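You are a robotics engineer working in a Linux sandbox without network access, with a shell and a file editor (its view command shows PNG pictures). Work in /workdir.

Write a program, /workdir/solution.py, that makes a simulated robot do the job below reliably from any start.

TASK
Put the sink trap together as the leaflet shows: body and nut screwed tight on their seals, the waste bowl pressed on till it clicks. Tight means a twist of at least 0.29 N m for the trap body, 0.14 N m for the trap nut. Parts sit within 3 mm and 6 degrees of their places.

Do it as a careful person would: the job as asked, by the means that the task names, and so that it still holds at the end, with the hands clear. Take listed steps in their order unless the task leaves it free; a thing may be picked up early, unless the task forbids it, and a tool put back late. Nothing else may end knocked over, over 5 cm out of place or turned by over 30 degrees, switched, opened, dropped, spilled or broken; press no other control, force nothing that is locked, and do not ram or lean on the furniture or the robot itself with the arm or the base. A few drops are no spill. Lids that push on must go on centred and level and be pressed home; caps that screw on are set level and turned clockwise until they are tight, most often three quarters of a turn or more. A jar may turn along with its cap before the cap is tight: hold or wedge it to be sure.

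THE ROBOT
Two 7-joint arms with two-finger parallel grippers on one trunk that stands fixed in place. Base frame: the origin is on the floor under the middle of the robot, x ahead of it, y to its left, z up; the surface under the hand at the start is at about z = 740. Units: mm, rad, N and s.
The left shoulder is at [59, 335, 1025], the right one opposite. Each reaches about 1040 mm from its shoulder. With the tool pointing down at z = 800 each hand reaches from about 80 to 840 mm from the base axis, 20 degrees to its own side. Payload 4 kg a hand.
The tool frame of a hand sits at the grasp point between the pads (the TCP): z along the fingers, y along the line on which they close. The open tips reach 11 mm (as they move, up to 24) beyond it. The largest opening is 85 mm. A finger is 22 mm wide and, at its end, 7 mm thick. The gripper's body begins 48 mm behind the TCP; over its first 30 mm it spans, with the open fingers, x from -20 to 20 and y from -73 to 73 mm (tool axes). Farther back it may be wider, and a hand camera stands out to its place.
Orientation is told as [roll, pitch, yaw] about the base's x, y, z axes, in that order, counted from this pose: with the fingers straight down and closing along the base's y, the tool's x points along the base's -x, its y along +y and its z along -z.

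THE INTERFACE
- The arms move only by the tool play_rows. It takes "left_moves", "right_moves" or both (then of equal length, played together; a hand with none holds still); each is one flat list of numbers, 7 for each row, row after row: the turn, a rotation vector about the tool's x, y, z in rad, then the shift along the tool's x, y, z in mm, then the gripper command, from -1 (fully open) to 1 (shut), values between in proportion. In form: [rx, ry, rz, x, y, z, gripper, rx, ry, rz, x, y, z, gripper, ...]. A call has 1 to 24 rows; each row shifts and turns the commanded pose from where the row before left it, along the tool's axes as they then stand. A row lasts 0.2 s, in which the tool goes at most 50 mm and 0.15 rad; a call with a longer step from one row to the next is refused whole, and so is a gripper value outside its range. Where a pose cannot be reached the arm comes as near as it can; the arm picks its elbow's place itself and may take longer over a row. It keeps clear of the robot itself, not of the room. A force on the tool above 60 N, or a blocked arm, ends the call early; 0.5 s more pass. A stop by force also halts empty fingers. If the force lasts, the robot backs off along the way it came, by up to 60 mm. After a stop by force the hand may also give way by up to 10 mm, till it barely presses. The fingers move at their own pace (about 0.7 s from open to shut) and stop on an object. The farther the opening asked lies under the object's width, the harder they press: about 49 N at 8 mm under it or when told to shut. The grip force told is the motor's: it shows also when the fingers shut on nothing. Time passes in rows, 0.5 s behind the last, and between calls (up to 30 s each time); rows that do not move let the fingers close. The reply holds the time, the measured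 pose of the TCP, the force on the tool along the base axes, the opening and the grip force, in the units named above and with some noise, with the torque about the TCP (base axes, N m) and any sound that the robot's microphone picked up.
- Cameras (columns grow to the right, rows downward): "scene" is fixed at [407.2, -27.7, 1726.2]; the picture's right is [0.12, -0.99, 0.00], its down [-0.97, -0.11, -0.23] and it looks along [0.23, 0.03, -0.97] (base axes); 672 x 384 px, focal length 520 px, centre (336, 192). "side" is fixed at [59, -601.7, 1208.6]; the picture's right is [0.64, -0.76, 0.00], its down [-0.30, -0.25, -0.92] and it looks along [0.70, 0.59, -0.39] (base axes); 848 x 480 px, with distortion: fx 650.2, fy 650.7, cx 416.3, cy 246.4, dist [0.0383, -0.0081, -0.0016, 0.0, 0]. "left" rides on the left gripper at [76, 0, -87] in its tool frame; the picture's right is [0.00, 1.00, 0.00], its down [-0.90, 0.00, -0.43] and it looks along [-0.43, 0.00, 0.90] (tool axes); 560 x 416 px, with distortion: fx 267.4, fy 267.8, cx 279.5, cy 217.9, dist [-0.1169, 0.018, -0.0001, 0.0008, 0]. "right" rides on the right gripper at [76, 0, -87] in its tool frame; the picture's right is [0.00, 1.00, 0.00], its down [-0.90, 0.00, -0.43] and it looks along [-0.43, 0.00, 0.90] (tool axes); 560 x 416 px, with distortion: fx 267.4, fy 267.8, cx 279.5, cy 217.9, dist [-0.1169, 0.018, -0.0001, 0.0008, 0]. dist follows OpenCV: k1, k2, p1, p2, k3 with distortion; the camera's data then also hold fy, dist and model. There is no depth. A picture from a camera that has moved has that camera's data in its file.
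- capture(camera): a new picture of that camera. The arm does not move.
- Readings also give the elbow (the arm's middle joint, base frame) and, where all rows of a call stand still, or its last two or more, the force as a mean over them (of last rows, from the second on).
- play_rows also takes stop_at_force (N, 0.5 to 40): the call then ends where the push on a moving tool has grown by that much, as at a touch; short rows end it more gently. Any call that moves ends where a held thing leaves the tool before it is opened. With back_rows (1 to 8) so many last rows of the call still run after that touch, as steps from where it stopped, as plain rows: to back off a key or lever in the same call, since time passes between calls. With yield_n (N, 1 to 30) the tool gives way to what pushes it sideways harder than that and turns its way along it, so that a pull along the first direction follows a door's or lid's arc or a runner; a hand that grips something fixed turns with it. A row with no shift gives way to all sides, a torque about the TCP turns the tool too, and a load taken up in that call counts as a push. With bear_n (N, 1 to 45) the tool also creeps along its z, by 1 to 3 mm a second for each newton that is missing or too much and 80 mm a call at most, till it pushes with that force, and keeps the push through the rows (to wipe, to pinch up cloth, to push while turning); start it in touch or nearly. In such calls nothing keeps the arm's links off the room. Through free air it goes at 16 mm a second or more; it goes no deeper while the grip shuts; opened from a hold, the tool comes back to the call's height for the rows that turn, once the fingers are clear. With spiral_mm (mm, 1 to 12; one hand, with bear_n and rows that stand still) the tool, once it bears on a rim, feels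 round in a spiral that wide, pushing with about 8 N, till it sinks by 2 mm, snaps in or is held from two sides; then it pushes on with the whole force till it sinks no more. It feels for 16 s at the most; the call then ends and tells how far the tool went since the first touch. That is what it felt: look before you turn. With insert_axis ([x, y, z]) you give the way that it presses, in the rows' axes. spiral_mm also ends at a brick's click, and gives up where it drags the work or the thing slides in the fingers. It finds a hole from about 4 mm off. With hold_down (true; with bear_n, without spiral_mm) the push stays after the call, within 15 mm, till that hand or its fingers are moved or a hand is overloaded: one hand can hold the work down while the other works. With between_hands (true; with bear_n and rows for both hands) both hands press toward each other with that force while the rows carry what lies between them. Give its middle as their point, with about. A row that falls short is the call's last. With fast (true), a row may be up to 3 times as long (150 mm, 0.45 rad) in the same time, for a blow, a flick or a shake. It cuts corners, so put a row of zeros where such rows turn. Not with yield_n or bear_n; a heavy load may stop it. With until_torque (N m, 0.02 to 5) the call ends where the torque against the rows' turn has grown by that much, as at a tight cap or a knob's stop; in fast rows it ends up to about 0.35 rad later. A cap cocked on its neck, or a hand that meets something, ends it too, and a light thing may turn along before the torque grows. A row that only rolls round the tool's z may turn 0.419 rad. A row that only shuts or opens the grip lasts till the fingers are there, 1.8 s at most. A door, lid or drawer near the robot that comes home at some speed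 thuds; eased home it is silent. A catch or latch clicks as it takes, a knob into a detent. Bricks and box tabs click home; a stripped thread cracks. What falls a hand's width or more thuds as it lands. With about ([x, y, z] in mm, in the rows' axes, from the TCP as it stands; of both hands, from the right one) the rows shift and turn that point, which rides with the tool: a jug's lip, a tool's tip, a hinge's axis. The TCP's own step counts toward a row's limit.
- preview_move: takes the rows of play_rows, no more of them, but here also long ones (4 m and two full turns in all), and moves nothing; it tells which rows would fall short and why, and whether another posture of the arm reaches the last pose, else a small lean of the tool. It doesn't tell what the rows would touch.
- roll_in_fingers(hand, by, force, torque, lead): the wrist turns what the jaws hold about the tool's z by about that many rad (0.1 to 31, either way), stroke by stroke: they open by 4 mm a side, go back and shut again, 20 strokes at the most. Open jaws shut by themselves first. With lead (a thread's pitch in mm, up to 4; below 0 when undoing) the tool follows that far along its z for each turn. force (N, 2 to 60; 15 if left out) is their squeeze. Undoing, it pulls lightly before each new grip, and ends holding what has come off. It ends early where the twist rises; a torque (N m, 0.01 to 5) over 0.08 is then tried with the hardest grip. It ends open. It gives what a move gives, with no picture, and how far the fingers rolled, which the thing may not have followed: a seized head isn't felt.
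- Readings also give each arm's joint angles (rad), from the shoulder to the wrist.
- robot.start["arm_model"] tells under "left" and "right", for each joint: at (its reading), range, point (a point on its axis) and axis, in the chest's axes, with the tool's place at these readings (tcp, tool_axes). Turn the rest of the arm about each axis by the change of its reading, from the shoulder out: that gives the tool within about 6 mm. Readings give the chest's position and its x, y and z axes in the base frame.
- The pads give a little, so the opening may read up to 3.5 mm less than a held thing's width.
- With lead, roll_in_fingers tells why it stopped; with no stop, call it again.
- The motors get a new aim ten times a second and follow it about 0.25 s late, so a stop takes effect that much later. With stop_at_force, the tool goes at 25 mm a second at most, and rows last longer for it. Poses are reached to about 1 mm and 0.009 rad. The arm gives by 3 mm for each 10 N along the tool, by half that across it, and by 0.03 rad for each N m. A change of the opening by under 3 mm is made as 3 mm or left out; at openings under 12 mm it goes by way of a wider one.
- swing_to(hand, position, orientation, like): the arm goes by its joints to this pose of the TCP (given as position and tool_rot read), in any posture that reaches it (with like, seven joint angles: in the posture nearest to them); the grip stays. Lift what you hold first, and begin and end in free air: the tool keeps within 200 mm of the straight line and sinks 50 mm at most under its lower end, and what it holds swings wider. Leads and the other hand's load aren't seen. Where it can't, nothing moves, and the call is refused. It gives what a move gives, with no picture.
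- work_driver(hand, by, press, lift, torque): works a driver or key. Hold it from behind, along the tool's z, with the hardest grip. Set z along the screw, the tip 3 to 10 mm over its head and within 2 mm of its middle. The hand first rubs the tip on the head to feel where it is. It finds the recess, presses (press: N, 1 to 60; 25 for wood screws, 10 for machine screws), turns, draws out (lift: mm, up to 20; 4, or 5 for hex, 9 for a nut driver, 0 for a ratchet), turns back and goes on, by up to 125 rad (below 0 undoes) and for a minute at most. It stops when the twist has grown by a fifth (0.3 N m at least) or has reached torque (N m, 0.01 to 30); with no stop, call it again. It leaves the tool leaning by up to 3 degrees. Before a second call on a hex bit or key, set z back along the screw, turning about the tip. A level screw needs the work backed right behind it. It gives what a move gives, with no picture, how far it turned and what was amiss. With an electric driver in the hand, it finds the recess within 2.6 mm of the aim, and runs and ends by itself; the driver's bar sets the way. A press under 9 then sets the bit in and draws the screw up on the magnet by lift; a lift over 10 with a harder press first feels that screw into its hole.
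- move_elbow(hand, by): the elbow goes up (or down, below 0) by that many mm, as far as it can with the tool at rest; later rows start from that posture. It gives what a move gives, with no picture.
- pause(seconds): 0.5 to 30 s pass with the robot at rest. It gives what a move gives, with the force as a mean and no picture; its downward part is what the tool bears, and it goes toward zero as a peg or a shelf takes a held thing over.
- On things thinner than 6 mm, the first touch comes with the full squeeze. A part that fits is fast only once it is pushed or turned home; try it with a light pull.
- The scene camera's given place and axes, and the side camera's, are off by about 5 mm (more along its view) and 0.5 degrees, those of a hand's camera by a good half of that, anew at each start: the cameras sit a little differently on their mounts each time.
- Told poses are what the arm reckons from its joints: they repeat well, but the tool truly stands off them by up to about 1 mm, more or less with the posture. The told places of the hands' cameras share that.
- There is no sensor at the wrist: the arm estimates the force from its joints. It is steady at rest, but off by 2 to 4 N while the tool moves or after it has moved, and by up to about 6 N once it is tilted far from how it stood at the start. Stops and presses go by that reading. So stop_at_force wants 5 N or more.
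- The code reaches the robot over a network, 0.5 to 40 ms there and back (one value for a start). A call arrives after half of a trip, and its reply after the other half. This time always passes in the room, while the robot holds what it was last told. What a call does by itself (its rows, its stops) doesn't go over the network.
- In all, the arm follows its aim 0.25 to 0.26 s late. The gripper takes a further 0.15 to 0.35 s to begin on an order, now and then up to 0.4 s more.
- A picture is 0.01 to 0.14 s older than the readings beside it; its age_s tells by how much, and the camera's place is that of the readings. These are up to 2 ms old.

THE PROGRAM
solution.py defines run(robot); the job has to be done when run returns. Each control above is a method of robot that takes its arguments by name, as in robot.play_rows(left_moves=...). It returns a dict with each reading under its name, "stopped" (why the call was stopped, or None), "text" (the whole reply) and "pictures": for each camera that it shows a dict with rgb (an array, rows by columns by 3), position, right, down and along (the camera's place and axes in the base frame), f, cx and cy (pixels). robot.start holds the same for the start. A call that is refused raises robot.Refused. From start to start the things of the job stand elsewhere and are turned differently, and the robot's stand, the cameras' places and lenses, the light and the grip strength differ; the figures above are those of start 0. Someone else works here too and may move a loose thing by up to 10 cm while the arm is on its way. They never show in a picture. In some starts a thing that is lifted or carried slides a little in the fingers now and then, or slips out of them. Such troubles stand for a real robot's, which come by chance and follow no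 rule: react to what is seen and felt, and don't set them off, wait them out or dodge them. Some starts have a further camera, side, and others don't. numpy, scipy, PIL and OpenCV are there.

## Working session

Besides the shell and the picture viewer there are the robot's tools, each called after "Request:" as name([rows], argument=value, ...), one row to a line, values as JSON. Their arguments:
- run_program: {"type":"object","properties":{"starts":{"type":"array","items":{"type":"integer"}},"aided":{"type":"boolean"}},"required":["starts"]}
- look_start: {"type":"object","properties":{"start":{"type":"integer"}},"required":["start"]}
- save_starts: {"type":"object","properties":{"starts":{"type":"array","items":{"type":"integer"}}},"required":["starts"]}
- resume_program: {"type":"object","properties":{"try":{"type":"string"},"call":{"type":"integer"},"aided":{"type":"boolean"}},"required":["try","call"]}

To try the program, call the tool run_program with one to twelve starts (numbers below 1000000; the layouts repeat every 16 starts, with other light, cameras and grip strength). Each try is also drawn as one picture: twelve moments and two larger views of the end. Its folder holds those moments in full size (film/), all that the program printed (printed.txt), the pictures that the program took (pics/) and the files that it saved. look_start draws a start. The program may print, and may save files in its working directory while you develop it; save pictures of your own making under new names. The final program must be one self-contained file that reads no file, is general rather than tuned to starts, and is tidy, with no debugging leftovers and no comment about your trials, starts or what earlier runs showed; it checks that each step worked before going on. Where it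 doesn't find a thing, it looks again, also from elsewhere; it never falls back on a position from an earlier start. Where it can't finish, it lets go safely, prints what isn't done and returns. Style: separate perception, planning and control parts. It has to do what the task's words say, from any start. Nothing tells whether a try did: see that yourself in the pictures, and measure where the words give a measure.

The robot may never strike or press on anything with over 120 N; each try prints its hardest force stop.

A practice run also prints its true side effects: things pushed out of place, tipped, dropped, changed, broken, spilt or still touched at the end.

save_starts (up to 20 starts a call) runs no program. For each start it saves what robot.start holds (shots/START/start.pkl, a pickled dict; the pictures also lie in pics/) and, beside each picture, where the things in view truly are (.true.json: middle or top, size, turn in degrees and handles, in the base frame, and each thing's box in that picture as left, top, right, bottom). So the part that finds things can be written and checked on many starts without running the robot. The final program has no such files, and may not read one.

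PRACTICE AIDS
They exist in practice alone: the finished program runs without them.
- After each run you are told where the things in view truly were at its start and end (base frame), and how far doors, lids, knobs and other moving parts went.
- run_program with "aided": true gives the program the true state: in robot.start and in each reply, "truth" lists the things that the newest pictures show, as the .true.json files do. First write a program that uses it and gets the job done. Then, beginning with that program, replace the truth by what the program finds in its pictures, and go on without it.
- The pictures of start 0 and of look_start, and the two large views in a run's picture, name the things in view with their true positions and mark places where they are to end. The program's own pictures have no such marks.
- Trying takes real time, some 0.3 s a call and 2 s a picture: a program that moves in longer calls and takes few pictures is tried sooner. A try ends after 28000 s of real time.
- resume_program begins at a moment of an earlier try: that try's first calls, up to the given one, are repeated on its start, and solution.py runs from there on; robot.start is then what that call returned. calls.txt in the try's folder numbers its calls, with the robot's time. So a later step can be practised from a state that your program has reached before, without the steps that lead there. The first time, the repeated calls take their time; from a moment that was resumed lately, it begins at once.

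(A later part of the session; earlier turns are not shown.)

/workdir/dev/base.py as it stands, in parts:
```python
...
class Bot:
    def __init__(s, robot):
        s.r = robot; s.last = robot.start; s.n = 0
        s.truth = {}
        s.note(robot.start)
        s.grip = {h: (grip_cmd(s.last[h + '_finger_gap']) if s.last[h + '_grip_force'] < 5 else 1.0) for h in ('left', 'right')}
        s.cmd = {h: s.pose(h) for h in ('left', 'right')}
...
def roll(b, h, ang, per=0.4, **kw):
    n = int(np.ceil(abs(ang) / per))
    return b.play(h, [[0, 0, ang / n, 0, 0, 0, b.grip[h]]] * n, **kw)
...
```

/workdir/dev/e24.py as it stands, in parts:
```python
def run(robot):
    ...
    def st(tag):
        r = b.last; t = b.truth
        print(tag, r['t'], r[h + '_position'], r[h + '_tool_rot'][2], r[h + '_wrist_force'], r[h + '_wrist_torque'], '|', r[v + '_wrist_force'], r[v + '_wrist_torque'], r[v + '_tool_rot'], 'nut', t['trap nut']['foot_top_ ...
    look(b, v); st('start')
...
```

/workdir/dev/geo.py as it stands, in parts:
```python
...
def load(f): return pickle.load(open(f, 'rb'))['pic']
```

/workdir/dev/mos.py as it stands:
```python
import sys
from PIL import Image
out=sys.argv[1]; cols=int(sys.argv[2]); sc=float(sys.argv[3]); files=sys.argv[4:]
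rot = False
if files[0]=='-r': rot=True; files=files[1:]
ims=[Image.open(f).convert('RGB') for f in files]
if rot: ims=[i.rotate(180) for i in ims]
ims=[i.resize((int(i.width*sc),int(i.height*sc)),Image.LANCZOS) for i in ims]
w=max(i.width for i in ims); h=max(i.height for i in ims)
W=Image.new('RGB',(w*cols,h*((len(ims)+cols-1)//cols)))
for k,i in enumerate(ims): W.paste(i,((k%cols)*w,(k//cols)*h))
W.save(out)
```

View /workdir/view/a.png

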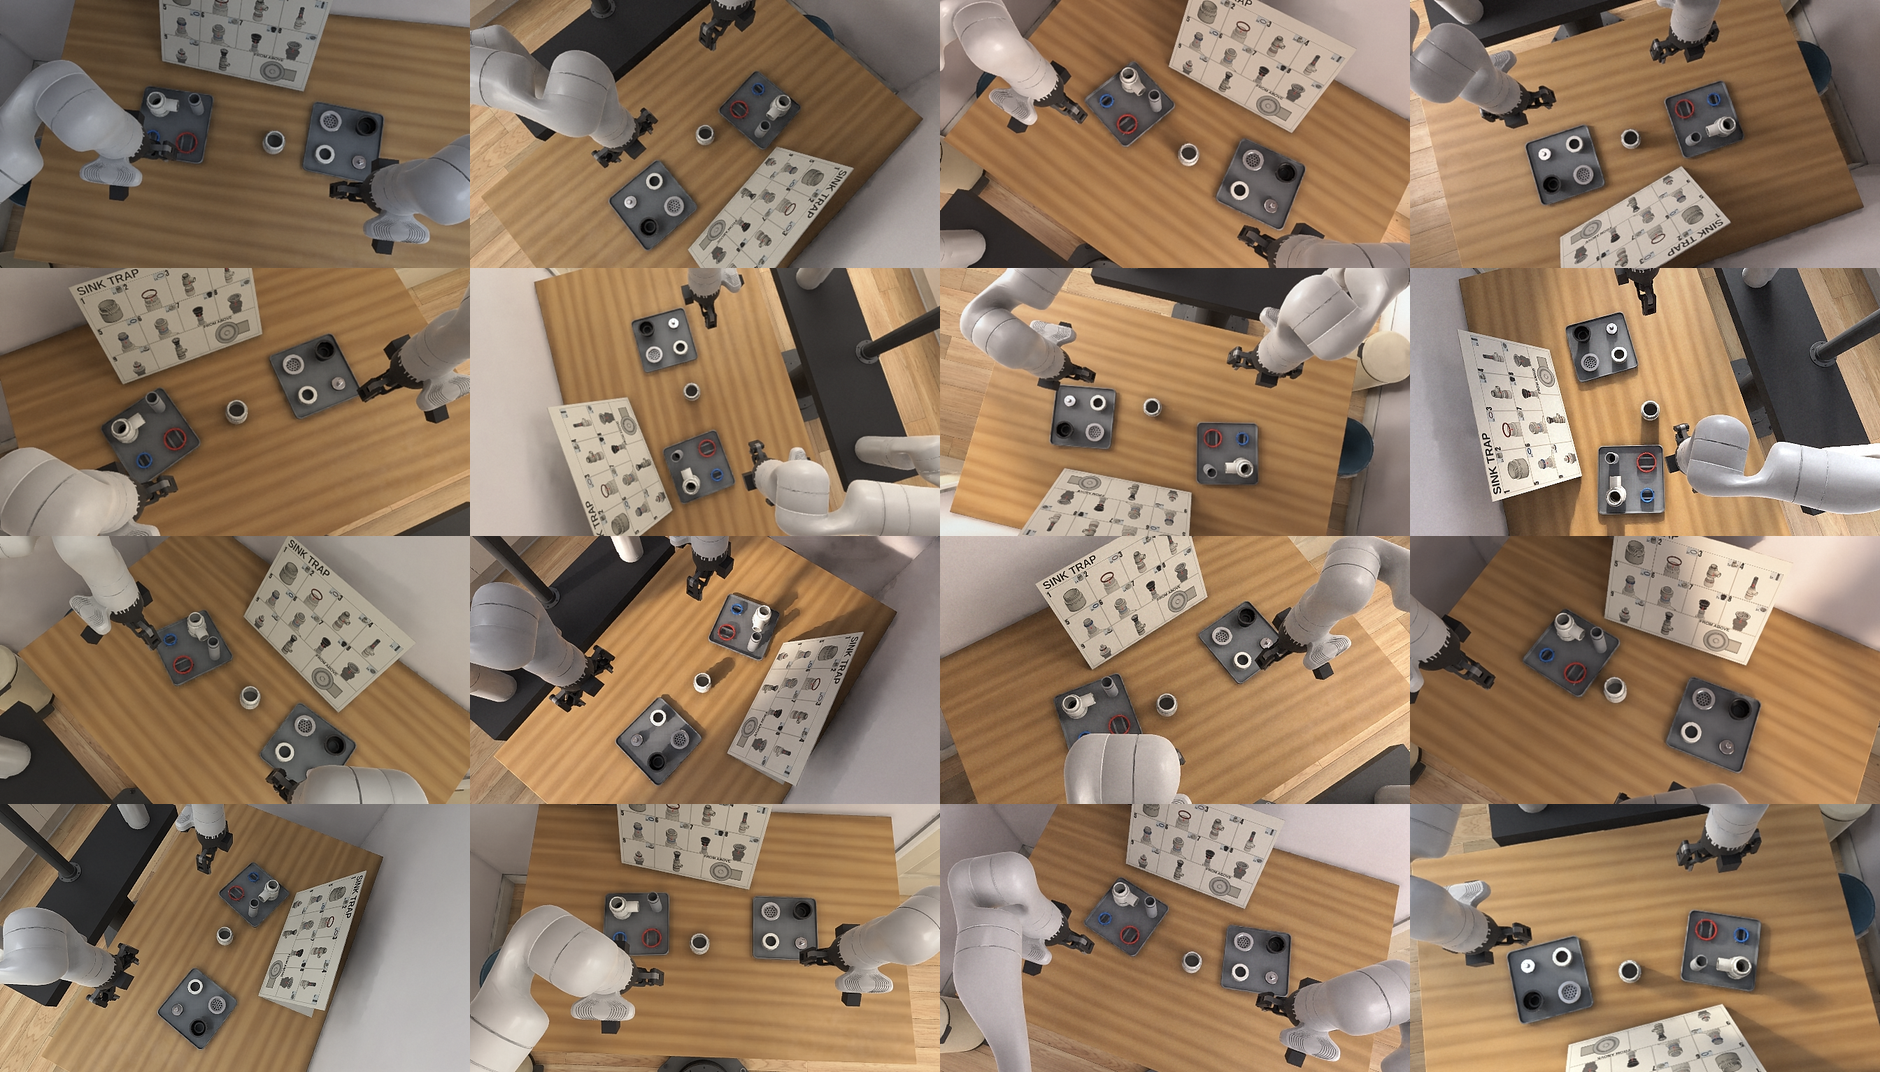

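```bash
cd /workdir; grep -c heard runs/030_start5/printed.txt; d=runs/004_start3; python3 dev/mos.py view/a.png 6 0.58 -r $d/{trap_cup,trap_body,dip_pipe,trap_nut,waste_bowl,waste_strainer,waste_stopper,cup_seal,pipe_seal}_{a,b,c}.png; ls runs/013_start3
```

```text
0
cal_left0.pkl
cal_left1.pkl
cal_left2.pkl
cal_left3.pkl
cal_left4.pkl
cal_left5.pkl
cal_left6.pkl
cal_left7.pkl
cal_left8.pkl
cal_right0.pkl
cal_right1.pkl
cal_right2.pkl
cal_right3.pkl
cal_right4.pkl
cal_right5.pkl
cal_right6.pkl
cal_right7.pkl
cal_right8.pkl
calls.txt
film
film.png
pics
pre_cup seal.pkl
pre_dip pipe.pkl
pre_pipe seal.pkl
pre_trap body.pkl
pre_trap cup.pkl
pre_trap nut.pkl
pre_waste bowl.pkl
pre_waste stopper.pkl
pre_waste strainer.pkl
printed.txt
solution.py
sv_left0.pkl
sv_left1.pkl
sv_left2.pkl
sv_right0.pkl
sv_right1.pkl
sv_right2.pkl
```

View /workdir/view/a.png

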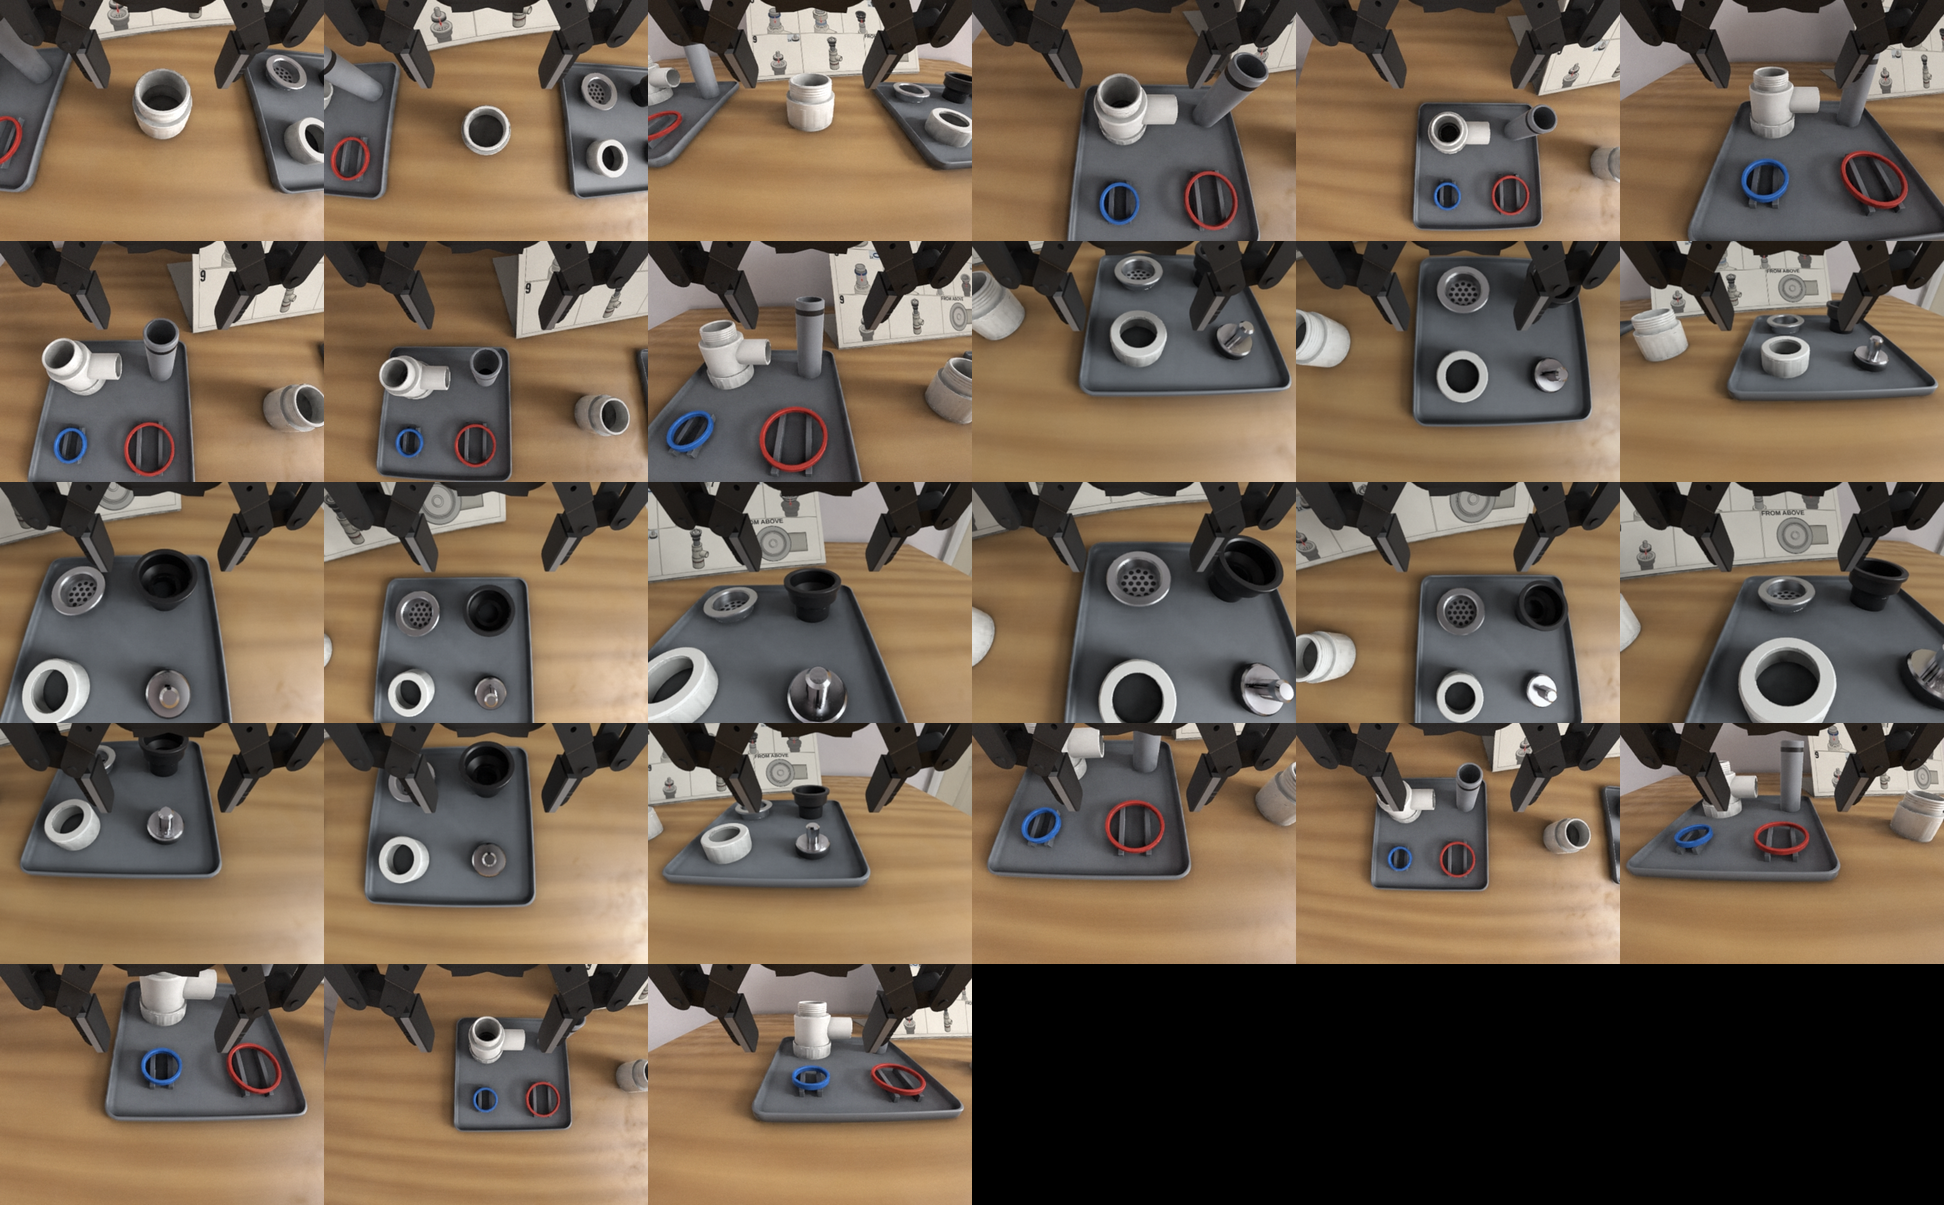

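```bash
mkdir -p /workdir/src && cd /workdir/src && cat > 00_head.py <<'EOF'
"""Assemble the sink trap with two arms.

Sections: geometry, models of the parts and hands, perception, control, planning, the job.
Units are mm, rad, N and N m; poses are in the robot's base frame unless named otherwise.
"""
import copy
from collections import namedtuple

import cv2
import numpy as np
from scipy.spatial.transform import Rotation

EOF
cat > 10_geometry.py <<'EOF'

# ======================================================================================
# Geometry
# ======================================================================================

UP = np.array([0.0, 0.0, 1.0])
FINGERS_DOWN = np.diag([-1.0, 1.0, -1.0])


def unit(v):
    v = np.asarray(v, float)
    return v / np.maximum(np.linalg.norm(v, axis=-1, keepdims=True), 1e-9)


def wrap(angle, period=2 * np.pi):
    """The angle's equivalent that is nearest to zero."""
    return (angle + period / 2) % period - period / 2


def level(heading):
    """The level unit vector with this heading."""
    return np.array([np.cos(heading), np.sin(heading), 0.0])


def heading_of(v):
    return float(np.arctan2(v[1], v[0]))


def turn(rotvec):
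    return cv2.Rodrigues(np.asarray(rotvec, float))[0]


def rotvec_of(R):
    return Rotation.from_matrix(R).as_rotvec()


def turn_between(a, b):
    """The smallest turn that takes direction a to direction b."""
    axis = np.cross(a, b)
    if np.linalg.norm(axis) < 1e-9:
        axis = 1e-9 * np.cross(a, [0.6, 0.8, 0.0])
    return turn(unit(axis * 1e9) * np.arctan2(np.linalg.norm(axis), np.dot(a, b)))


class Pose:
    """A place p and an orientation R, whose columns are the frame's axes."""

    def __init__(self, p=(0, 0, 0), R=None):
        self.p = np.array(p, float)
        self.R = np.eye(3) if R is None else np.array(R, float)

    def __matmul__(self, other):
        return Pose(self.p + self.R @ other.p, self.R @ other.R)

    def inverse(self):
        return Pose(-self.R.T @ self.p, self.R.T)

    def to_world(self, points):
        return np.asarray(points, float) @ self.R.T + self.p

    def to_local(self, points):
        return (np.asarray(points, float) - self.p) @ self.R

    def shifted(self, by):
        return Pose(self.p + by, self.R)

    def raised(self, by):
        return self.shifted(by * UP)

    def at_height(self, z):
        return self.raised(z - self.p[2])

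    def advanced(self, by):
        return self.shifted(by * self.axis)

    def turned(self, rotvec, about=None):
        """Turned by a rotation vector in the outer frame's axes, about a point."""
        about = self.p if about is None else about
        R = turn(rotvec)
        return Pose(about + R @ (self.p - about), R @ self.R)

    @property
    def axis(self):
        return self.R[:, 2]

    @property
    def tilt(self):
        return float(np.arccos(np.clip(self.R[2, 2], -1, 1)))


def upright(x, y, z, yaw=0.0):
    return Pose([x, y, z], turn(yaw * UP))


def pointing_down(p, yaw=0.0):
    return Pose(p, turn(yaw * UP) @ FINGERS_DOWN)


def pointing_sideways(p, heading, dip):
    """A tool pose along a heading, dipped below level, with the hand's camera on top."""
    z = np.cos(dip) * level(heading) - np.sin(dip) * UP
    x = np.sin(dip) * level(heading) + np.cos(dip) * UP
    return Pose(p, np.column_stack([x, np.cross(z, x), z]))

EOF
cat > 20_models.py <<'EOF'

# ======================================================================================
# Models of the parts and the hands
# ======================================================================================

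TABLE = 740.0
TRAY_FLOOR = TABLE + 4.0
TRAY_RAILS = TABLE + 12.0

Contour = namedtuple("Contour", "points tangents outward weights labels")


class Lathe:
    """A solid of revolution about z, given by its anticlockwise (radius, height) outline."""

    SPACING = 3.0
    CELL = 0.25

    def __init__(self, outline, bands=()):
        self.outline = np.array(outline, float)
        self.radius, self.height = self.outline.max(axis=0)
        self.bands = bands
        sides = unit(np.roll(self.outline, -1, axis=0) - self.outline)
        self.normals = np.column_stack([sides[:, 1], -sides[:, 0]])
        size = np.ceil(self.outline.max(axis=0) / self.CELL).astype(int) + 3
        self.section = np.zeros(size[::-1], np.uint8)
        corners = np.round(self.outline / self.CELL + [0, 1]).astype(np.int32)
        cv2.fillPoly(self.section, [corners], 1)
        self.section = cv2.erode(self.section, np.ones((5, 5), np.uint8))

    def contains(self, points):
        rows, cols = self.section.shape
        col = np.hypot(points[..., 0], points[..., 1]) / self.CELL + 0.5
        row = points[..., 2] / self.CELL + 1.5
        return self.section[np.clip(row, 0, rows - 1).astype(int), np.minimum(col, cols - 1).astype(int)] > 0

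    def _circle(self, r, z):
        angles = np.linspace(0, 2 * np.pi, max(12, int(2 * np.pi * r / self.SPACING)), endpoint=False)
        radial = np.column_stack([np.cos(angles), np.sin(angles), 0 * angles])
        return r * radial + z * UP, radial

    def contour(self, eye):
        """Rims and wall outlines that face the eye, as a list of contours."""
        found = []
        for i, (r, z) in enumerate(self.outline):
            before, after = self.normals[i - 1], self.normals[i]
            bend = before[0] * after[1] - before[1] * after[0]
            if r > 0 and bend > 0.05:
                points, radial = self._circle(r, z)
                fronts = sum(np.sum((n[0] * radial + n[1] * UP) * (eye - points), axis=1) > 0
                             for n in (before, after))
                weights = np.choose(fronts, [0.0, 1.0, 0.4 * (bend > 0.8)])
                corner = before + after
                found.append(Contour(points, np.cross(UP, radial), corner[0] * radial + corner[1] * UP,
                                     weights, np.full(len(points), 2 * i)))
            found += self._wall(i, eye)
        for r, z in self.bands:
            points, radial = self._circle(r, z)
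            facing = np.sum(radial * unit(eye - points), axis=1) > 0.1
            found.append(Contour(points, np.cross(UP, radial), radial, 0.7 * facing, np.full(len(points), 99)))
        return found

    def _wall(self, i, eye):
        """The two lines along which the eye grazes side i of the outline."""
        a, b, n = self.outline[i], self.outline[(i + 1) % len(self.outline)], self.normals[i]
        if n[0] < 0.3 or a[0] == 0:
            return []
        cosine = (n[0] * a[0] + n[1] * (a[1] - eye[2])) / (n[0] * max(np.hypot(*eye[:2]), 1e-6))
        count = int(np.linalg.norm(b - a) / self.SPACING)
        if abs(cosine) > 0.95 or count == 0:
            return []
        rz = a + np.outer((np.arange(count) + 0.5) / count, b - a)
        lines = []
        for side in (-1, 1):
            radial = level(heading_of(eye) + side * np.arccos(cosine))
            along = unit((b - a)[0] * radial + (b - a)[1] * UP)
            lines.append(Contour(np.outer(rz[:, 0], radial) + np.outer(rz[:, 1], UP), np.tile(along, (count, 1)),
                                 np.tile(n[0] * radial + n[1] * UP, (count, 1)), np.ones(count),
                                 np.full(count, 2 * i + 1)))
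        return lines

    def skin(self, spacing):
        """Points spread over the surface."""
        points = []
        for a, b in zip(self.outline, np.roll(self.outline, -1, axis=0)):
            count = max(1, int(np.linalg.norm(b - a) / spacing))
            for share in (np.arange(count) + 0.5) / count:
                r, z = a + share * (b - a)
                if r > 0:
                    points.append(self._circle(r, z)[0][::int(spacing / self.SPACING)])
        return np.concatenate(points)


class Part:
    """A part of the trap. Its frame has the origin in the middle of its foot and z up its axis."""

    def __init__(self, name, tone, main, spout=None):
        self.name, self.tone = name, tone
        self.radius, self.height = main.radius, main.height
        self.pieces = [(main, Pose())] + ([spout] if spout else [])
        self.has_spout = spout is not None
        self.skin = np.concatenate([pose.to_world(lathe.skin(6.0)) for lathe, pose in self.pieces])
        self.middle = self.height / 2 * UP
        self.reach = np.linalg.norm(self.skin - self.middle, axis=1).max() + 3

    def contains(self, points):
        return np.any([lathe.contains(pose.to_local(points)) for lathe, pose in self.pieces], axis=0)

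    def contour(self, eye):
        """The edges that face an eye, both in the part's frame."""
        found = [Contour(pose.to_world(c.points), c.tangents @ pose.R.T, c.outward @ pose.R.T, c.weights, c.labels + 100 * k)
                 for k, (lathe, pose) in enumerate(self.pieces) for c in lathe.contour(pose.to_local(eye))]
        whole = Contour(*map(np.concatenate, zip(*found)))
        return select(whole, whole.weights > 0)


def select(record, keep):
    return type(record)(*(field[keep] for field in record))


CUP = Part("trap cup", "white", Lathe(
    [(0, 0), (29, 0), (29, 36), (24.5, 36), (24.5, 54), (21, 54), (21, 3), (0, 3)]))
CUP_SEAL = Part("cup seal", "red", Lathe([(25, 0), (29, 0), (29, 5), (25, 5)]))
BODY = Part("trap body", "white", Lathe(
    [(25, 0), (29, 0), (29, 15), (26, 15), (26, 56), (20, 56), (20, 74), (16.5, 74), (16.5, 15), (25, 15)]),
    spout=(Lathe([(13, 0), (16, 0), (16, 34), (13, 34)]), Pose([22, 0, 38], turn([0, np.pi / 2, 0]))))
PIPE = Part("dip pipe", "grey", Lathe([(13, 0), (16, 0), (16, 100), (13, 100)], bands=[(16, 85), (16, 91)]))
PIPE_SEAL = Part("pipe seal", "blue", Lathe([(16.3, 0), (19.75, 0), (19.75, 6), (16.3, 6)]))
NUT = Part("trap nut", "white", Lathe([(20.5, 0), (25, 0), (25, 22), (16.5, 22), (16.5, 18), (20.5, 18)]))
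BOWL = Part("waste bowl", "black", Lathe(
    [(16.3, 0), (19.5, 0), (19.5, 20), (26, 25), (26, 37), (29, 37), (29, 42), (23, 42), (23, 26), (13, 19),
     (13, 16), (16.3, 16)]))
STRAINER = Part("waste strainer", "steel", Lathe(
    [(0, 0), (21, 0), (22, 14), (29.5, 14), (29.5, 17), (20.5, 17), (20, 3), (0, 3)]))
STOPPER = Part("waste stopper", "steel", Lathe([(0, 0), (19.5, 0), (19.5, 10), (7, 11), (7, 32), (0, 32)]))
PARTS = [CUP, CUP_SEAL, BODY, PIPE, PIPE_SEAL, NUT, BOWL, STRAINER, STOPPER]


class Placed(namedtuple("Placed", "part pose")):
    """A part at a pose."""

    @property
    def middle(self):
        return self.pose.to_world(self.part.middle)

    @property
    def skin(self):
        return self.pose.to_world(self.part.skin)

    def hides(self, points, eye):
        """Which of the points the part hides from the eye."""
        points, eye = self.pose.to_local(points), self.pose.to_local(eye)
        rays = unit(eye - points)
        nearest = np.sum((self.part.middle - points) * rays, axis=1)
        miss = np.linalg.norm(points + nearest[:, None] * rays - self.part.middle, axis=1)
        near = (miss < self.part.reach) & (nearest > -self.part.reach)
        steps = np.maximum(nearest[near, None] + np.arange(-self.part.reach, self.part.reach, 1.5), 0.0)
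        hidden = np.zeros(len(points), bool)
        hidden[near] = self.part.contains(points[near, None] + steps[..., None] * rays[near, None]).any(axis=1)
        return hidden


def fingertip_reach(gap):
    """How far the fingertips stand beyond the grasp point at this opening."""
    return np.sqrt(57.5 ** 2 - (37 - (85 - gap) / 2) ** 2) - 33.0


class Gripper(namedtuple("Gripper", "pose gap")):
    """A hand at a pose, as boxes in its tool frame."""

    def boxes(self, with_camera=True):
        inner, tip = self.gap / 2, fingertip_reach(self.gap)
        finger = [((-11, inner, tip - 38), (11, inner + 7.5, tip)),
                  ((-14, inner, tip - 62), (14, inner + 16, tip - 22)),
                  ((-18, inner, tip - 66), (18, inner + 32, tip - 38)),
                  ((-18, min(inner, 22) - 8, -92), (18, 75, min(tip - 52, -38)))]
        boxes = finger + [((x0, -y1, z0), (x1, -y0, z1)) for (x0, y0, z0), (x1, y1, z1) in finger]
        boxes += [((-22, -40, -105), (22, 40, -52)), ((-58, -40, -330), (40, 40, -82))]
        if with_camera:
            boxes += [((35, -20, -125), (100, 20, -75))]
        return np.array(boxes, float)

    def hides(self, points, eye, margin=1.0):
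        points, eye = self.pose.to_local(points), self.pose.to_local(eye)
        boxes = self.boxes(with_camera=np.linalg.norm(eye - [76, 0, -87]) > 20)
        rays = (eye - points)[:, None] + 1e-9
        a = (boxes[:, 0] - margin - points[:, None]) / rays
        b = (boxes[:, 1] + margin - points[:, None]) / rays
        enter, leave = np.minimum(a, b).max(axis=2), np.maximum(a, b).min(axis=2)
        return ((enter < leave) & (leave > 0) & (enter < 1)).any(axis=1)

    def clearance(self, points):
        """The distance from the hand to the nearest of the points."""
        points, boxes = self.pose.to_local(points)[:, None], self.boxes()
        outside = np.maximum(np.maximum(boxes[:, 0] - points, points - boxes[:, 1]), 0)
        return float(np.sqrt(np.sum(outside ** 2, axis=2).min(initial=1e9)))

EOF
cat > 30_vision.py <<'EOF'

# ======================================================================================
# Perception: fitting the models to pictures
# ======================================================================================

Edges = namedtuple("Edges", "local normals weights labels")


class View:
    """A picture, its camera, and the hands that may hide things in it."""

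    def __init__(self, picture, hands=()):
        self.camera = Pose(picture["position"], np.column_stack([picture[k] for k in ("right", "down", "along")]))
        self.focal = np.array([picture["f"], picture.get("fy", picture["f"])], float)
        self.centre = np.array([picture["cx"], picture["cy"]], float)
        self.distortion = picture.get("dist", [0.0] * 5)
        self.hands = list(hands)
        self.rgb = cv2.GaussianBlur(np.asarray(picture["rgb"], np.float32), (0, 0), 0.7)
        self.fields = {}

    def remounted(self, error):
        """The same view with the camera shifted and turned in its own axes."""
        view = copy.copy(self)
        view.camera = self.camera @ Pose(error[:3], turn(error[3:]))
        return view

    def project(self, points):
        local = self.camera.to_local(points)
        depth = np.maximum(local[..., 2], 1e-3)
        x, y = np.clip(local[..., 0] / depth, -2, 2), np.clip(local[..., 1] / depth, -2, 2)
        k1, k2, p1, p2, k3 = self.distortion
        r2 = x * x + y * y
        radial = 1 + r2 * (k1 + r2 * (k2 + r2 * k3))
        bent = np.stack([x * radial + 2 * p1 * x * y + p2 * (r2 + 2 * x * x),
                         y * radial + p1 * (r2 + 2 * y * y) + 2 * p2 * x * y], axis=-1)
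        return self.centre + self.focal * bent

    def shows(self, points, others=()):
        """Which points lie in the picture and are hidden by neither a hand nor the other things."""
        uv = self.project(points)
        seen = np.all((uv > 4) & (uv < np.array(self.rgb.shape[1::-1]) - 5), axis=1)
        for thing in [*self.hands, *others]:
            if seen.any():
                seen[seen] = ~thing.hides(points[seen], self.camera.p)
        return seen

    def edges(self, placed, others=()):
        """The visible edge points of a placed part, with their outward normals in the picture."""
        contour = placed.part.contour(placed.pose.to_local(self.camera.p))
        contour = select(contour, self.shows(placed.pose.to_world(contour.points), [placed, *others]))
        uv, along, out = (self.project(placed.pose.to_world(contour.points + step))
                          for step in (0, contour.tangents, contour.outward))
        along, out = along - uv, out - uv
        normals = unit(along[:, ::-1] * [1, -1])
        normals *= np.where(np.sum(normals * out, axis=1) < 0, -1, 1)[:, None]
        lengths = np.linalg.norm(along, axis=1)
        return Edges(contour.points, normals, contour.weights * lengths / lengths.max(initial=1e-9), contour.labels)

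    def channels(self, tone):
        """The picture in which parts of this tone have their clearest edges."""
        if tone not in ("red", "blue"):
            return self.rgb
        if tone not in self.fields:
            r, g, b = cv2.split(self.rgb)
            excess = r - 2 * g + b if tone == "red" else b - r
            self.fields[tone] = np.maximum(excess, 0)[..., None]
        return self.fields[tone]

    def contrast_floor(self):
        """The slope per pixel that counts as a half-certain edge, by the local brightness."""
        if "floor" not in self.fields:
            self.fields["floor"] = 1.5 + 0.03 * cv2.blur(self.rgb.mean(axis=2), (5, 5))
        return self.fields["floor"]

    def orientation_field(self, tone, blur):
        """Edge certainty times the doubled edge direction, smoothed by this many pixels."""
        key = (tone if tone in ("red", "blue") else None, blur)
        if key not in self.fields:
            image = self.channels(tone)
            gx, gy = (cv2.Sobel(image, cv2.CV_32F, *d, scale=0.125).reshape(image.shape) for d in ((1, 0), (0, 1)))
            field = np.dstack([np.mean(gx * gx - gy * gy, axis=2), np.mean(2 * gx * gy, axis=2)])
            power = np.linalg.norm(field, axis=2) + (1.5 * self.contrast_floor()) ** 2
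            self.fields[key] = cv2.GaussianBlur(field / power[..., None], (0, 0), blur)
        return self.fields[key]

    def find_edges(self, tone, uv, normals, reach):
        """For each point, the offset along its normal to the best edge, and that edge's certainty."""
        steps = np.arange(-reach - 1.0, reach + 1.01, 0.5)
        tangents = normals[:, ::-1] * [1, -1]
        line = uv[:, None] + steps[:, None] * normals[:, None]
        profile = sum(sample(self.channels(tone), line + side * tangents[:, None]) for side in (-1, 0, 1)) / 3
        slope = profile[:, :-2] - profile[:, 2:]
        if tone in ("red", "blue"):
            slope = np.maximum(slope, 0)
        strength = np.sqrt(np.mean(slope ** 2, axis=2))
        left, mid, right = strength[:, :-2], strength[:, 1:-1], strength[:, 2:]
        offsets = steps[2:-2] + 0.25 * np.clip((right - left) / np.maximum(2 * mid - left - right, 1e-6), -1, 1)
        certainty = mid ** 2 / (mid ** 2 + sample(self.contrast_floor(), uv[:, None])[..., 0] ** 2)
        certainty *= (mid >= left) & (mid > right)
        best = np.argmax(certainty * mid ** 0.3 * np.exp(-0.5 * (offsets / reach) ** 2), axis=1)
        rows = np.arange(len(uv))
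        return offsets[rows, best], certainty[rows, best]


def sample(image, uv):
    """Bilinear samples of an image at a two-dimensional array of pixel places."""
    values = cv2.remap(image, np.ascontiguousarray(uv, np.float32), None, cv2.INTER_LINEAR)
    return values.reshape(*uv.shape[:2], -1)


def refine(scene, start, sigma, reaches=(4, 3, 2, 2, 2)):
    """Adjust parameters until the models' edges lie on the pictures' edges.

    scene(x) lists (view, placed part, other things) for the parameters x, which are held to
    their start with the spreads in sigma. Returns x and its remaining spread.
    """
    start, sigma = np.array(start, float), np.array(sigma, float)
    x, information = start.copy(), np.diag(sigma ** -2.0)
    for reach in reaches:
        items = scene(x)
        edges = [view.edges(placed, others) for view, placed, others in items]

        def across(items):
            return np.concatenate([np.sum(view.project(placed.pose.to_world(e.local)) * e.normals, axis=1)
                                   for (view, placed, _), e in zip(items, edges)])

        hits = [view.find_edges(placed.part.tone, view.project(placed.pose.to_world(e.local)), e.normals, reach)
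                for (view, placed, _), e in zip(items, edges) if len(e.local)]
        if not hits:
            break
        offsets, certainty = map(np.concatenate, zip(*hits))
        trust = certainty * np.concatenate([e.weights for e in edges])
        here = across(items)
        jacobian = np.column_stack([(across(scene(x + step)) - here) / step.sum() for step in np.diag(sigma * 1e-3)])
        step = np.zeros(len(x))
        for _ in range(6):
            weights = trust / (1 + ((offsets - jacobian @ step) / (0.3 * reach)) ** 2) ** 2
            information = jacobian.T @ (weights[:, None] * jacobian) + np.diag(sigma ** -2.0)
            step = np.linalg.solve(information, jacobian.T @ (weights * offsets) - (x - start) / sigma ** 2)
        x += step
    return x, np.sqrt(np.diag(np.linalg.inv(information)))


def support(views, placed, others=()):
    """The share of a part's visible edges that the pictures confirm, and how much is visible."""
    confirmed = total = 0.0
    for view in views:
        edges = view.edges(placed, others)
        if len(edges.local):
            uv = view.project(placed.pose.to_world(edges.local))
            offsets, certainty = view.find_edges(placed.part.tone, uv, edges.normals, 2)
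            confirmed += np.sum(edges.weights * certainty * np.exp(-(offsets / 1.2) ** 2))
            total += np.sum(edges.weights)
    return confirmed / (total + 3.0), total

EOF
cat > ../dev/vt.py <<'EOF'
import sys, glob, pickle, json, time, os
src = ''.join(open(f).read() for f in sorted(glob.glob('/workdir/src/[0-9]*.py')))
exec(compile(src, 'sol', 'exec'))
np.set_printoptions(suppress=True, linewidth=200, precision=2)
BY = {p.name: p for p in PARTS}
def load013(f):
    d = pickle.load(open(f, 'rb'))
    v = View(d['pic'], [Gripper(Pose(d['p'], d['R']), d['gap'])]); v.raw = d['pic']['rgb']
    return v, {t['name']: t for t in d['truth']}
def rep_hands(rep):
    return [Gripper(Pose(rep[h + '_position'], Rotation.from_euler('xyz', rep[h + '_tool_rot']).as_matrix() @ FINGERS_DOWN), rep[h + '_finger_gap']) for h in ('left', 'right')]
def truth_pose(t):
    c = np.array(t['centre'], float); yaw = np.radians(t['yaw']); part = BY[t['name']]
    z = t['foot_top_z'][0]
    if part is BODY: c -= 13.5 * level(yaw)
    return Placed(part, upright(c[0], c[1], z, yaw))
def draw(view, placeds, others=(), box=None, s=3, hands=False):
    im = np.clip(getattr(view, 'raw', view.rgb), 0, 255).astype(np.uint8)
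    if box is None:
        uv = np.concatenate([view.project(p.skin) for p in placeds]); c = (uv.min(0) + uv.max(0)) / 2; r = (uv.max(0) - uv.min(0)).max() / 2 + 15
        box = (c[0] - r, c[1] - r, 2 * r, 2 * r); s = s / (2 * r) if s > 20 else s
    x0, y0, w, h = box
    M = np.array([[s, 0, -x0 * s], [0, s, -y0 * s]], float)
    im = cv2.warpAffine(im, M, (int(round(w * s)), int(round(h * s))), flags=cv2.INTER_CUBIC)
    for p in placeds:
        e = view.edges(p, [o for o in [*others, *placeds] if o is not p])
        if not len(e.local): continue
        uv = view.project(p.pose.to_world(e.local))
        off, cert = view.find_edges(p.part.tone, uv, e.normals, 2)
        for q, o, c, wt in zip(uv, off, cert, e.weights):
            q = (q - [x0, y0]) * s
            col = (0, 255, 0) if c * np.exp(-(o / 1.2) ** 2) > 0.4 else (255, 0, 255)
            cv2.circle(im, (int(q[0] * 16), int(q[1] * 16)), 20 if wt > 0.45 else 12, col, -1, cv2.LINE_AA, 4)
    if hands:
        for g in view.hands:
            for lo, hi in g.boxes(False):
                for a in range(3):
                    for i in (0, 1):
                        for j in (0, 1):
                            P = np.zeros((12, 3)); P[:, a] = np.linspace(lo[a], hi[a], 12); P[:, (a + 1) % 3] = (lo, hi)[i][(a + 1) % 3]; P[:, (a + 2) % 3] = (lo, hi)[j][(a + 2) % 3]
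                            P = g.pose.to_world(P); P = P[view.camera.to_local(P)[:, 2] > 15]
                            if len(P) > 1: cv2.polylines(im, [((view.project(P) - [x0, y0]) * s).astype(np.int32)], False, (0, 255, 255), 1)
    return im
def mosaic(ims, cols, out='/workdir/view/a.png'):
    w = max(i.shape[1] for i in ims); h = max(i.shape[0] for i in ims)
    W = np.zeros((h * ((len(ims) + cols - 1) // cols), w * cols, 3), np.uint8)
    for k, i in enumerate(ims): W[(k // cols) * h:(k // cols) * h + i.shape[0], (k % cols) * w:(k % cols) * w + i.shape[1]] = i
    cv2.imwrite(out, W[:, :, ::-1])
def label(im, text):
    cv2.putText(im, text, (3, 14), 0, 0.45, (0, 0, 0), 3, cv2.LINE_AA); cv2.putText(im, text, (3, 14), 0, 0.45, (255, 255, 0), 1, cv2.LINE_AA); return im
EOF
cat > ../dev/t1.py <<'EOF'
exec(open('/workdir/dev/vt.py').read())
ims = []
for st in (3, 9):
    for part in PARTS:
        v, T = load013(f'/workdir/runs/013_start{st}/pre_{part.name}.pkl')
        p0 = truth_pose(T[part.name]); t = time.time()
        x, sp = refine(lambda x: [(v, Placed(part, p0.pose.shifted(x)), [])], [0, 0, 0], [4, 4, 2], (8, 5, 4, 3, 2, 2))
        p = Placed(part, p0.pose.shifted(x))
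        print(st, part.name, x, sp, np.round(support([v], p), 2), round(time.time() - t, 2))
        ims.append(draw(v, [p], s=320))
mosaic(ims, 6)
EOF
cd /workdir; python3 dev/t1.py
```

```text
Traceback (most recent call last):
  File "/workdir/dev/t1.py", line 5, in <module>
    v, T = load013(f'/workdir/runs/013_start{st}/pre_{part.name}.pkl')
           ~~~~~~~^^^^^^^^^^^^^^^^^^^^^^^^^^^^^^^^^^^^^^^^^^^^^^^^^^^^
  File "<string>", line 9, in load013
TypeError: string indices must be integers, not 'str'
```

View /workdir/view/a.png

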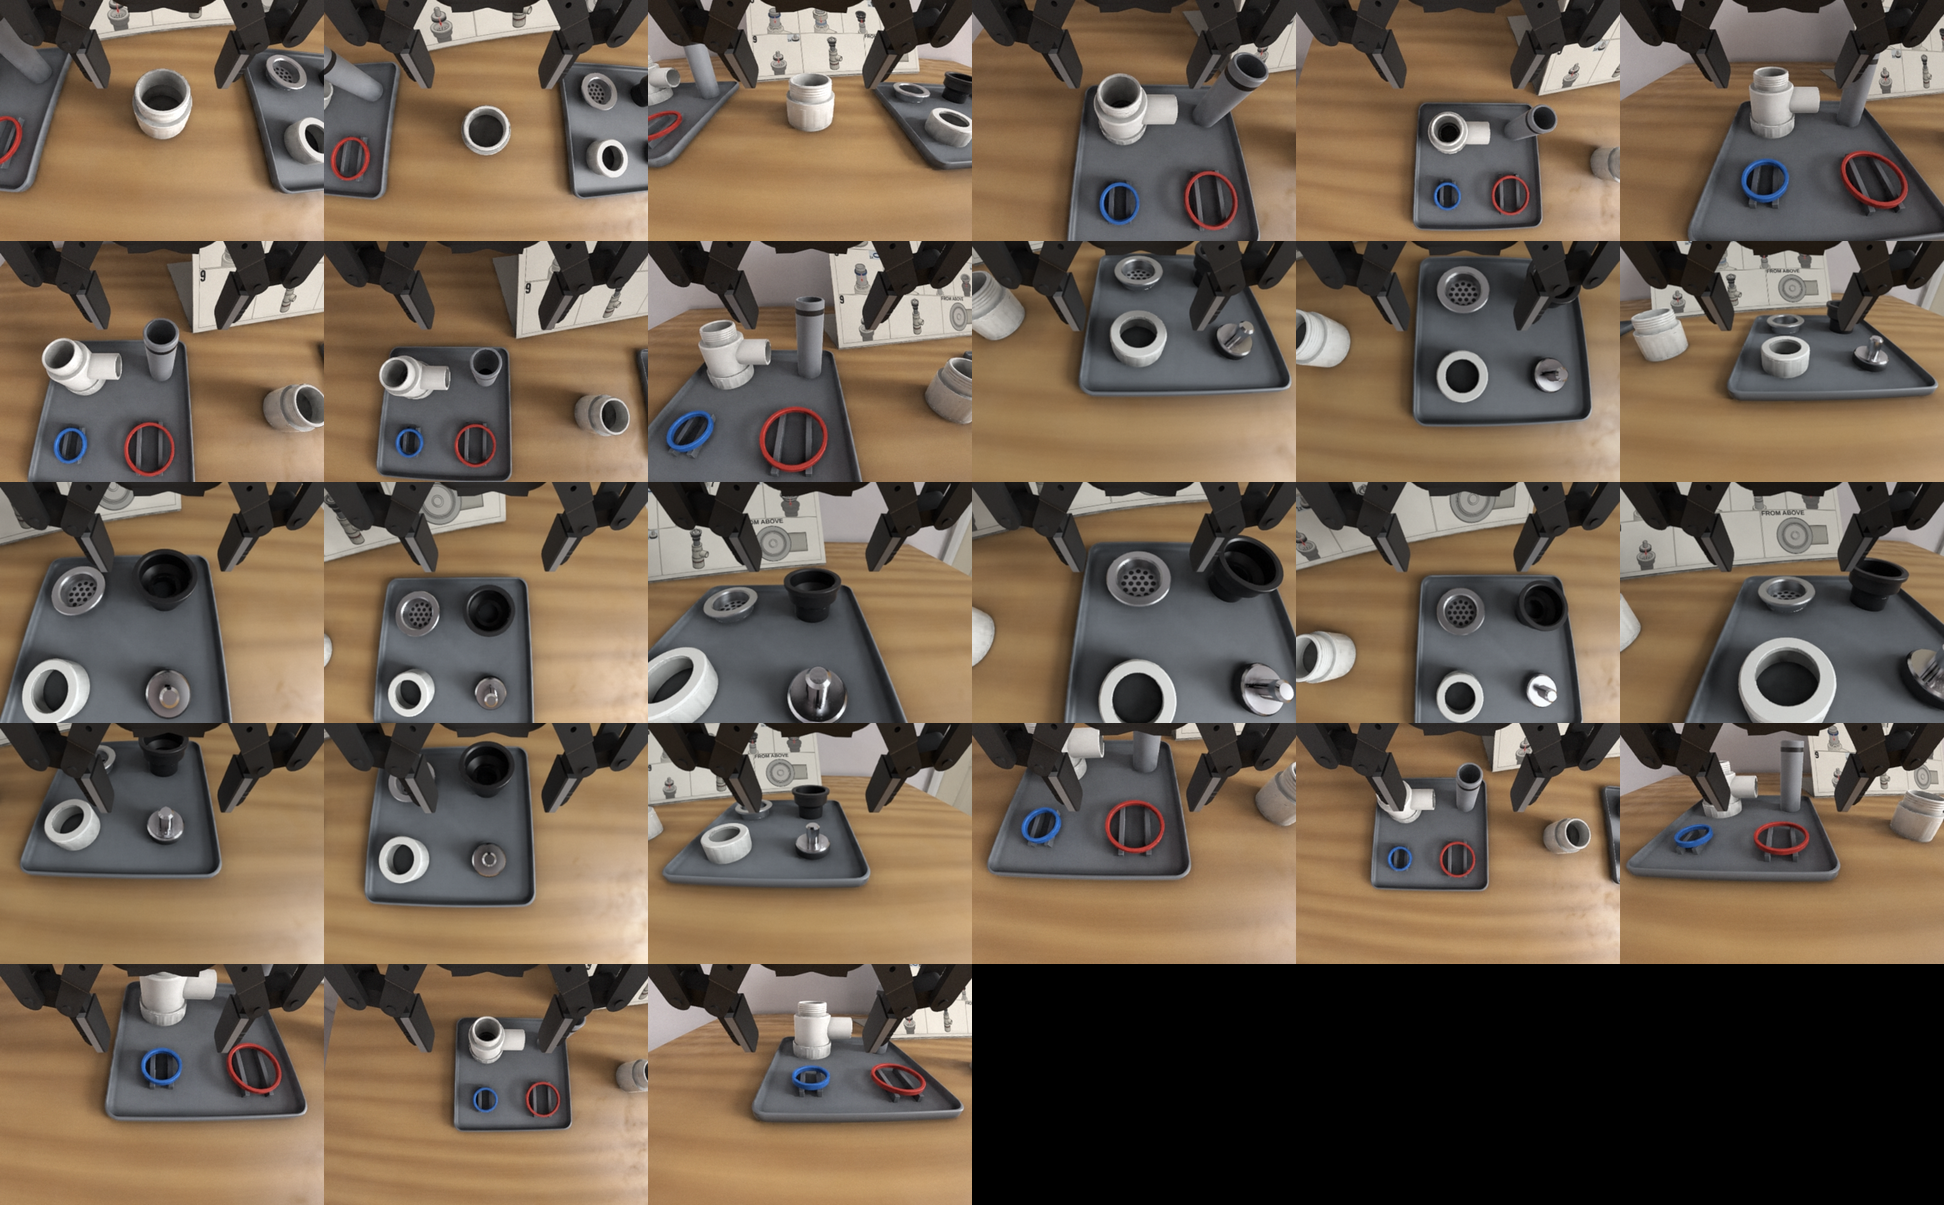

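```bash
cd /workdir; sed -i "s/return v, {t\['name'\]: t for t in d\['truth'\]}/return v, d['truth']/" dev/vt.py; python3 dev/t1.py
```

```text
3 trap cup [ 2.17 -0.39 -2.79] [0.26 0.13 0.52] [  0.72 105.95] 0.02
3 cup seal [-0.04 -0.22 -0.03] [0.26 0.12 0.43] [  0.58 114.06] 0.02
3 trap body [ 1.21 -0.62 -2.32] [0.26 0.12 0.44] [  0.64 131.93] 0.04
3 dip pipe [ 2.09 -0.14 -2.11] [0.42 0.12 0.72] [ 0.74 81.21] 0.02
3 pipe seal [ 1.23  0.01 -0.66] [0.4  0.13 0.63] [ 0.67 79.79] 0.02
3 trap nut [ 1.24 -3.   -3.05] [0.31 0.13 0.48] [  0.6  102.93] 0.02
3 waste bowl [ 0.08 -2.74 -2.24] [0.24 0.14 0.4 ] [  0.5  139.81] 0.02
3 waste strainer [ 0.25 -2.68 -2.46] [0.28 0.14 0.44] [ 0.63 84.47] 0.02
3 waste stopper [ 1.19 -3.02 -0.16] [0.68 0.27 1.69] [ 0.35 52.49] 0.02
9 trap cup [ 0.2   1.43 -2.66] [0.28 0.13 0.73] [  0.61 105.31] 0.02
9 cup seal [-0.37  1.83 -2.85] [0.26 0.13 0.45] [  0.55 115.02] 0.02
9 trap body [ 0.3   2.26 -3.68] [0.21 0.11 0.46] [  0.65 131.52] 0.04
9 dip pipe [-0.13  1.68 -2.25] [0.45 0.12 1.  ] [ 0.64 80.69] 0.02
9 pipe seal [-0.53  1.55 -2.75] [0.42 0.14 0.7 ] [ 0.62 80.21] 0.02
9 trap nut [-0.42  2.88 -1.91] [0.32 0.14 0.63] [  0.55 103.27] 0.02
9 waste bowl [-0.62  2.83 -3.74] [0.27 0.14 0.41] [  0.49 139.32] 0.02
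9 waste strainer [-0.1   3.01 -4.32] [0.33 0.17 0.51] [ 0.56 84.39] 0.02
9 waste stopper [-0.21  2.85  0.2 ] [0.63 0.24 1.59] [ 0.4  50.99] 0.01
```

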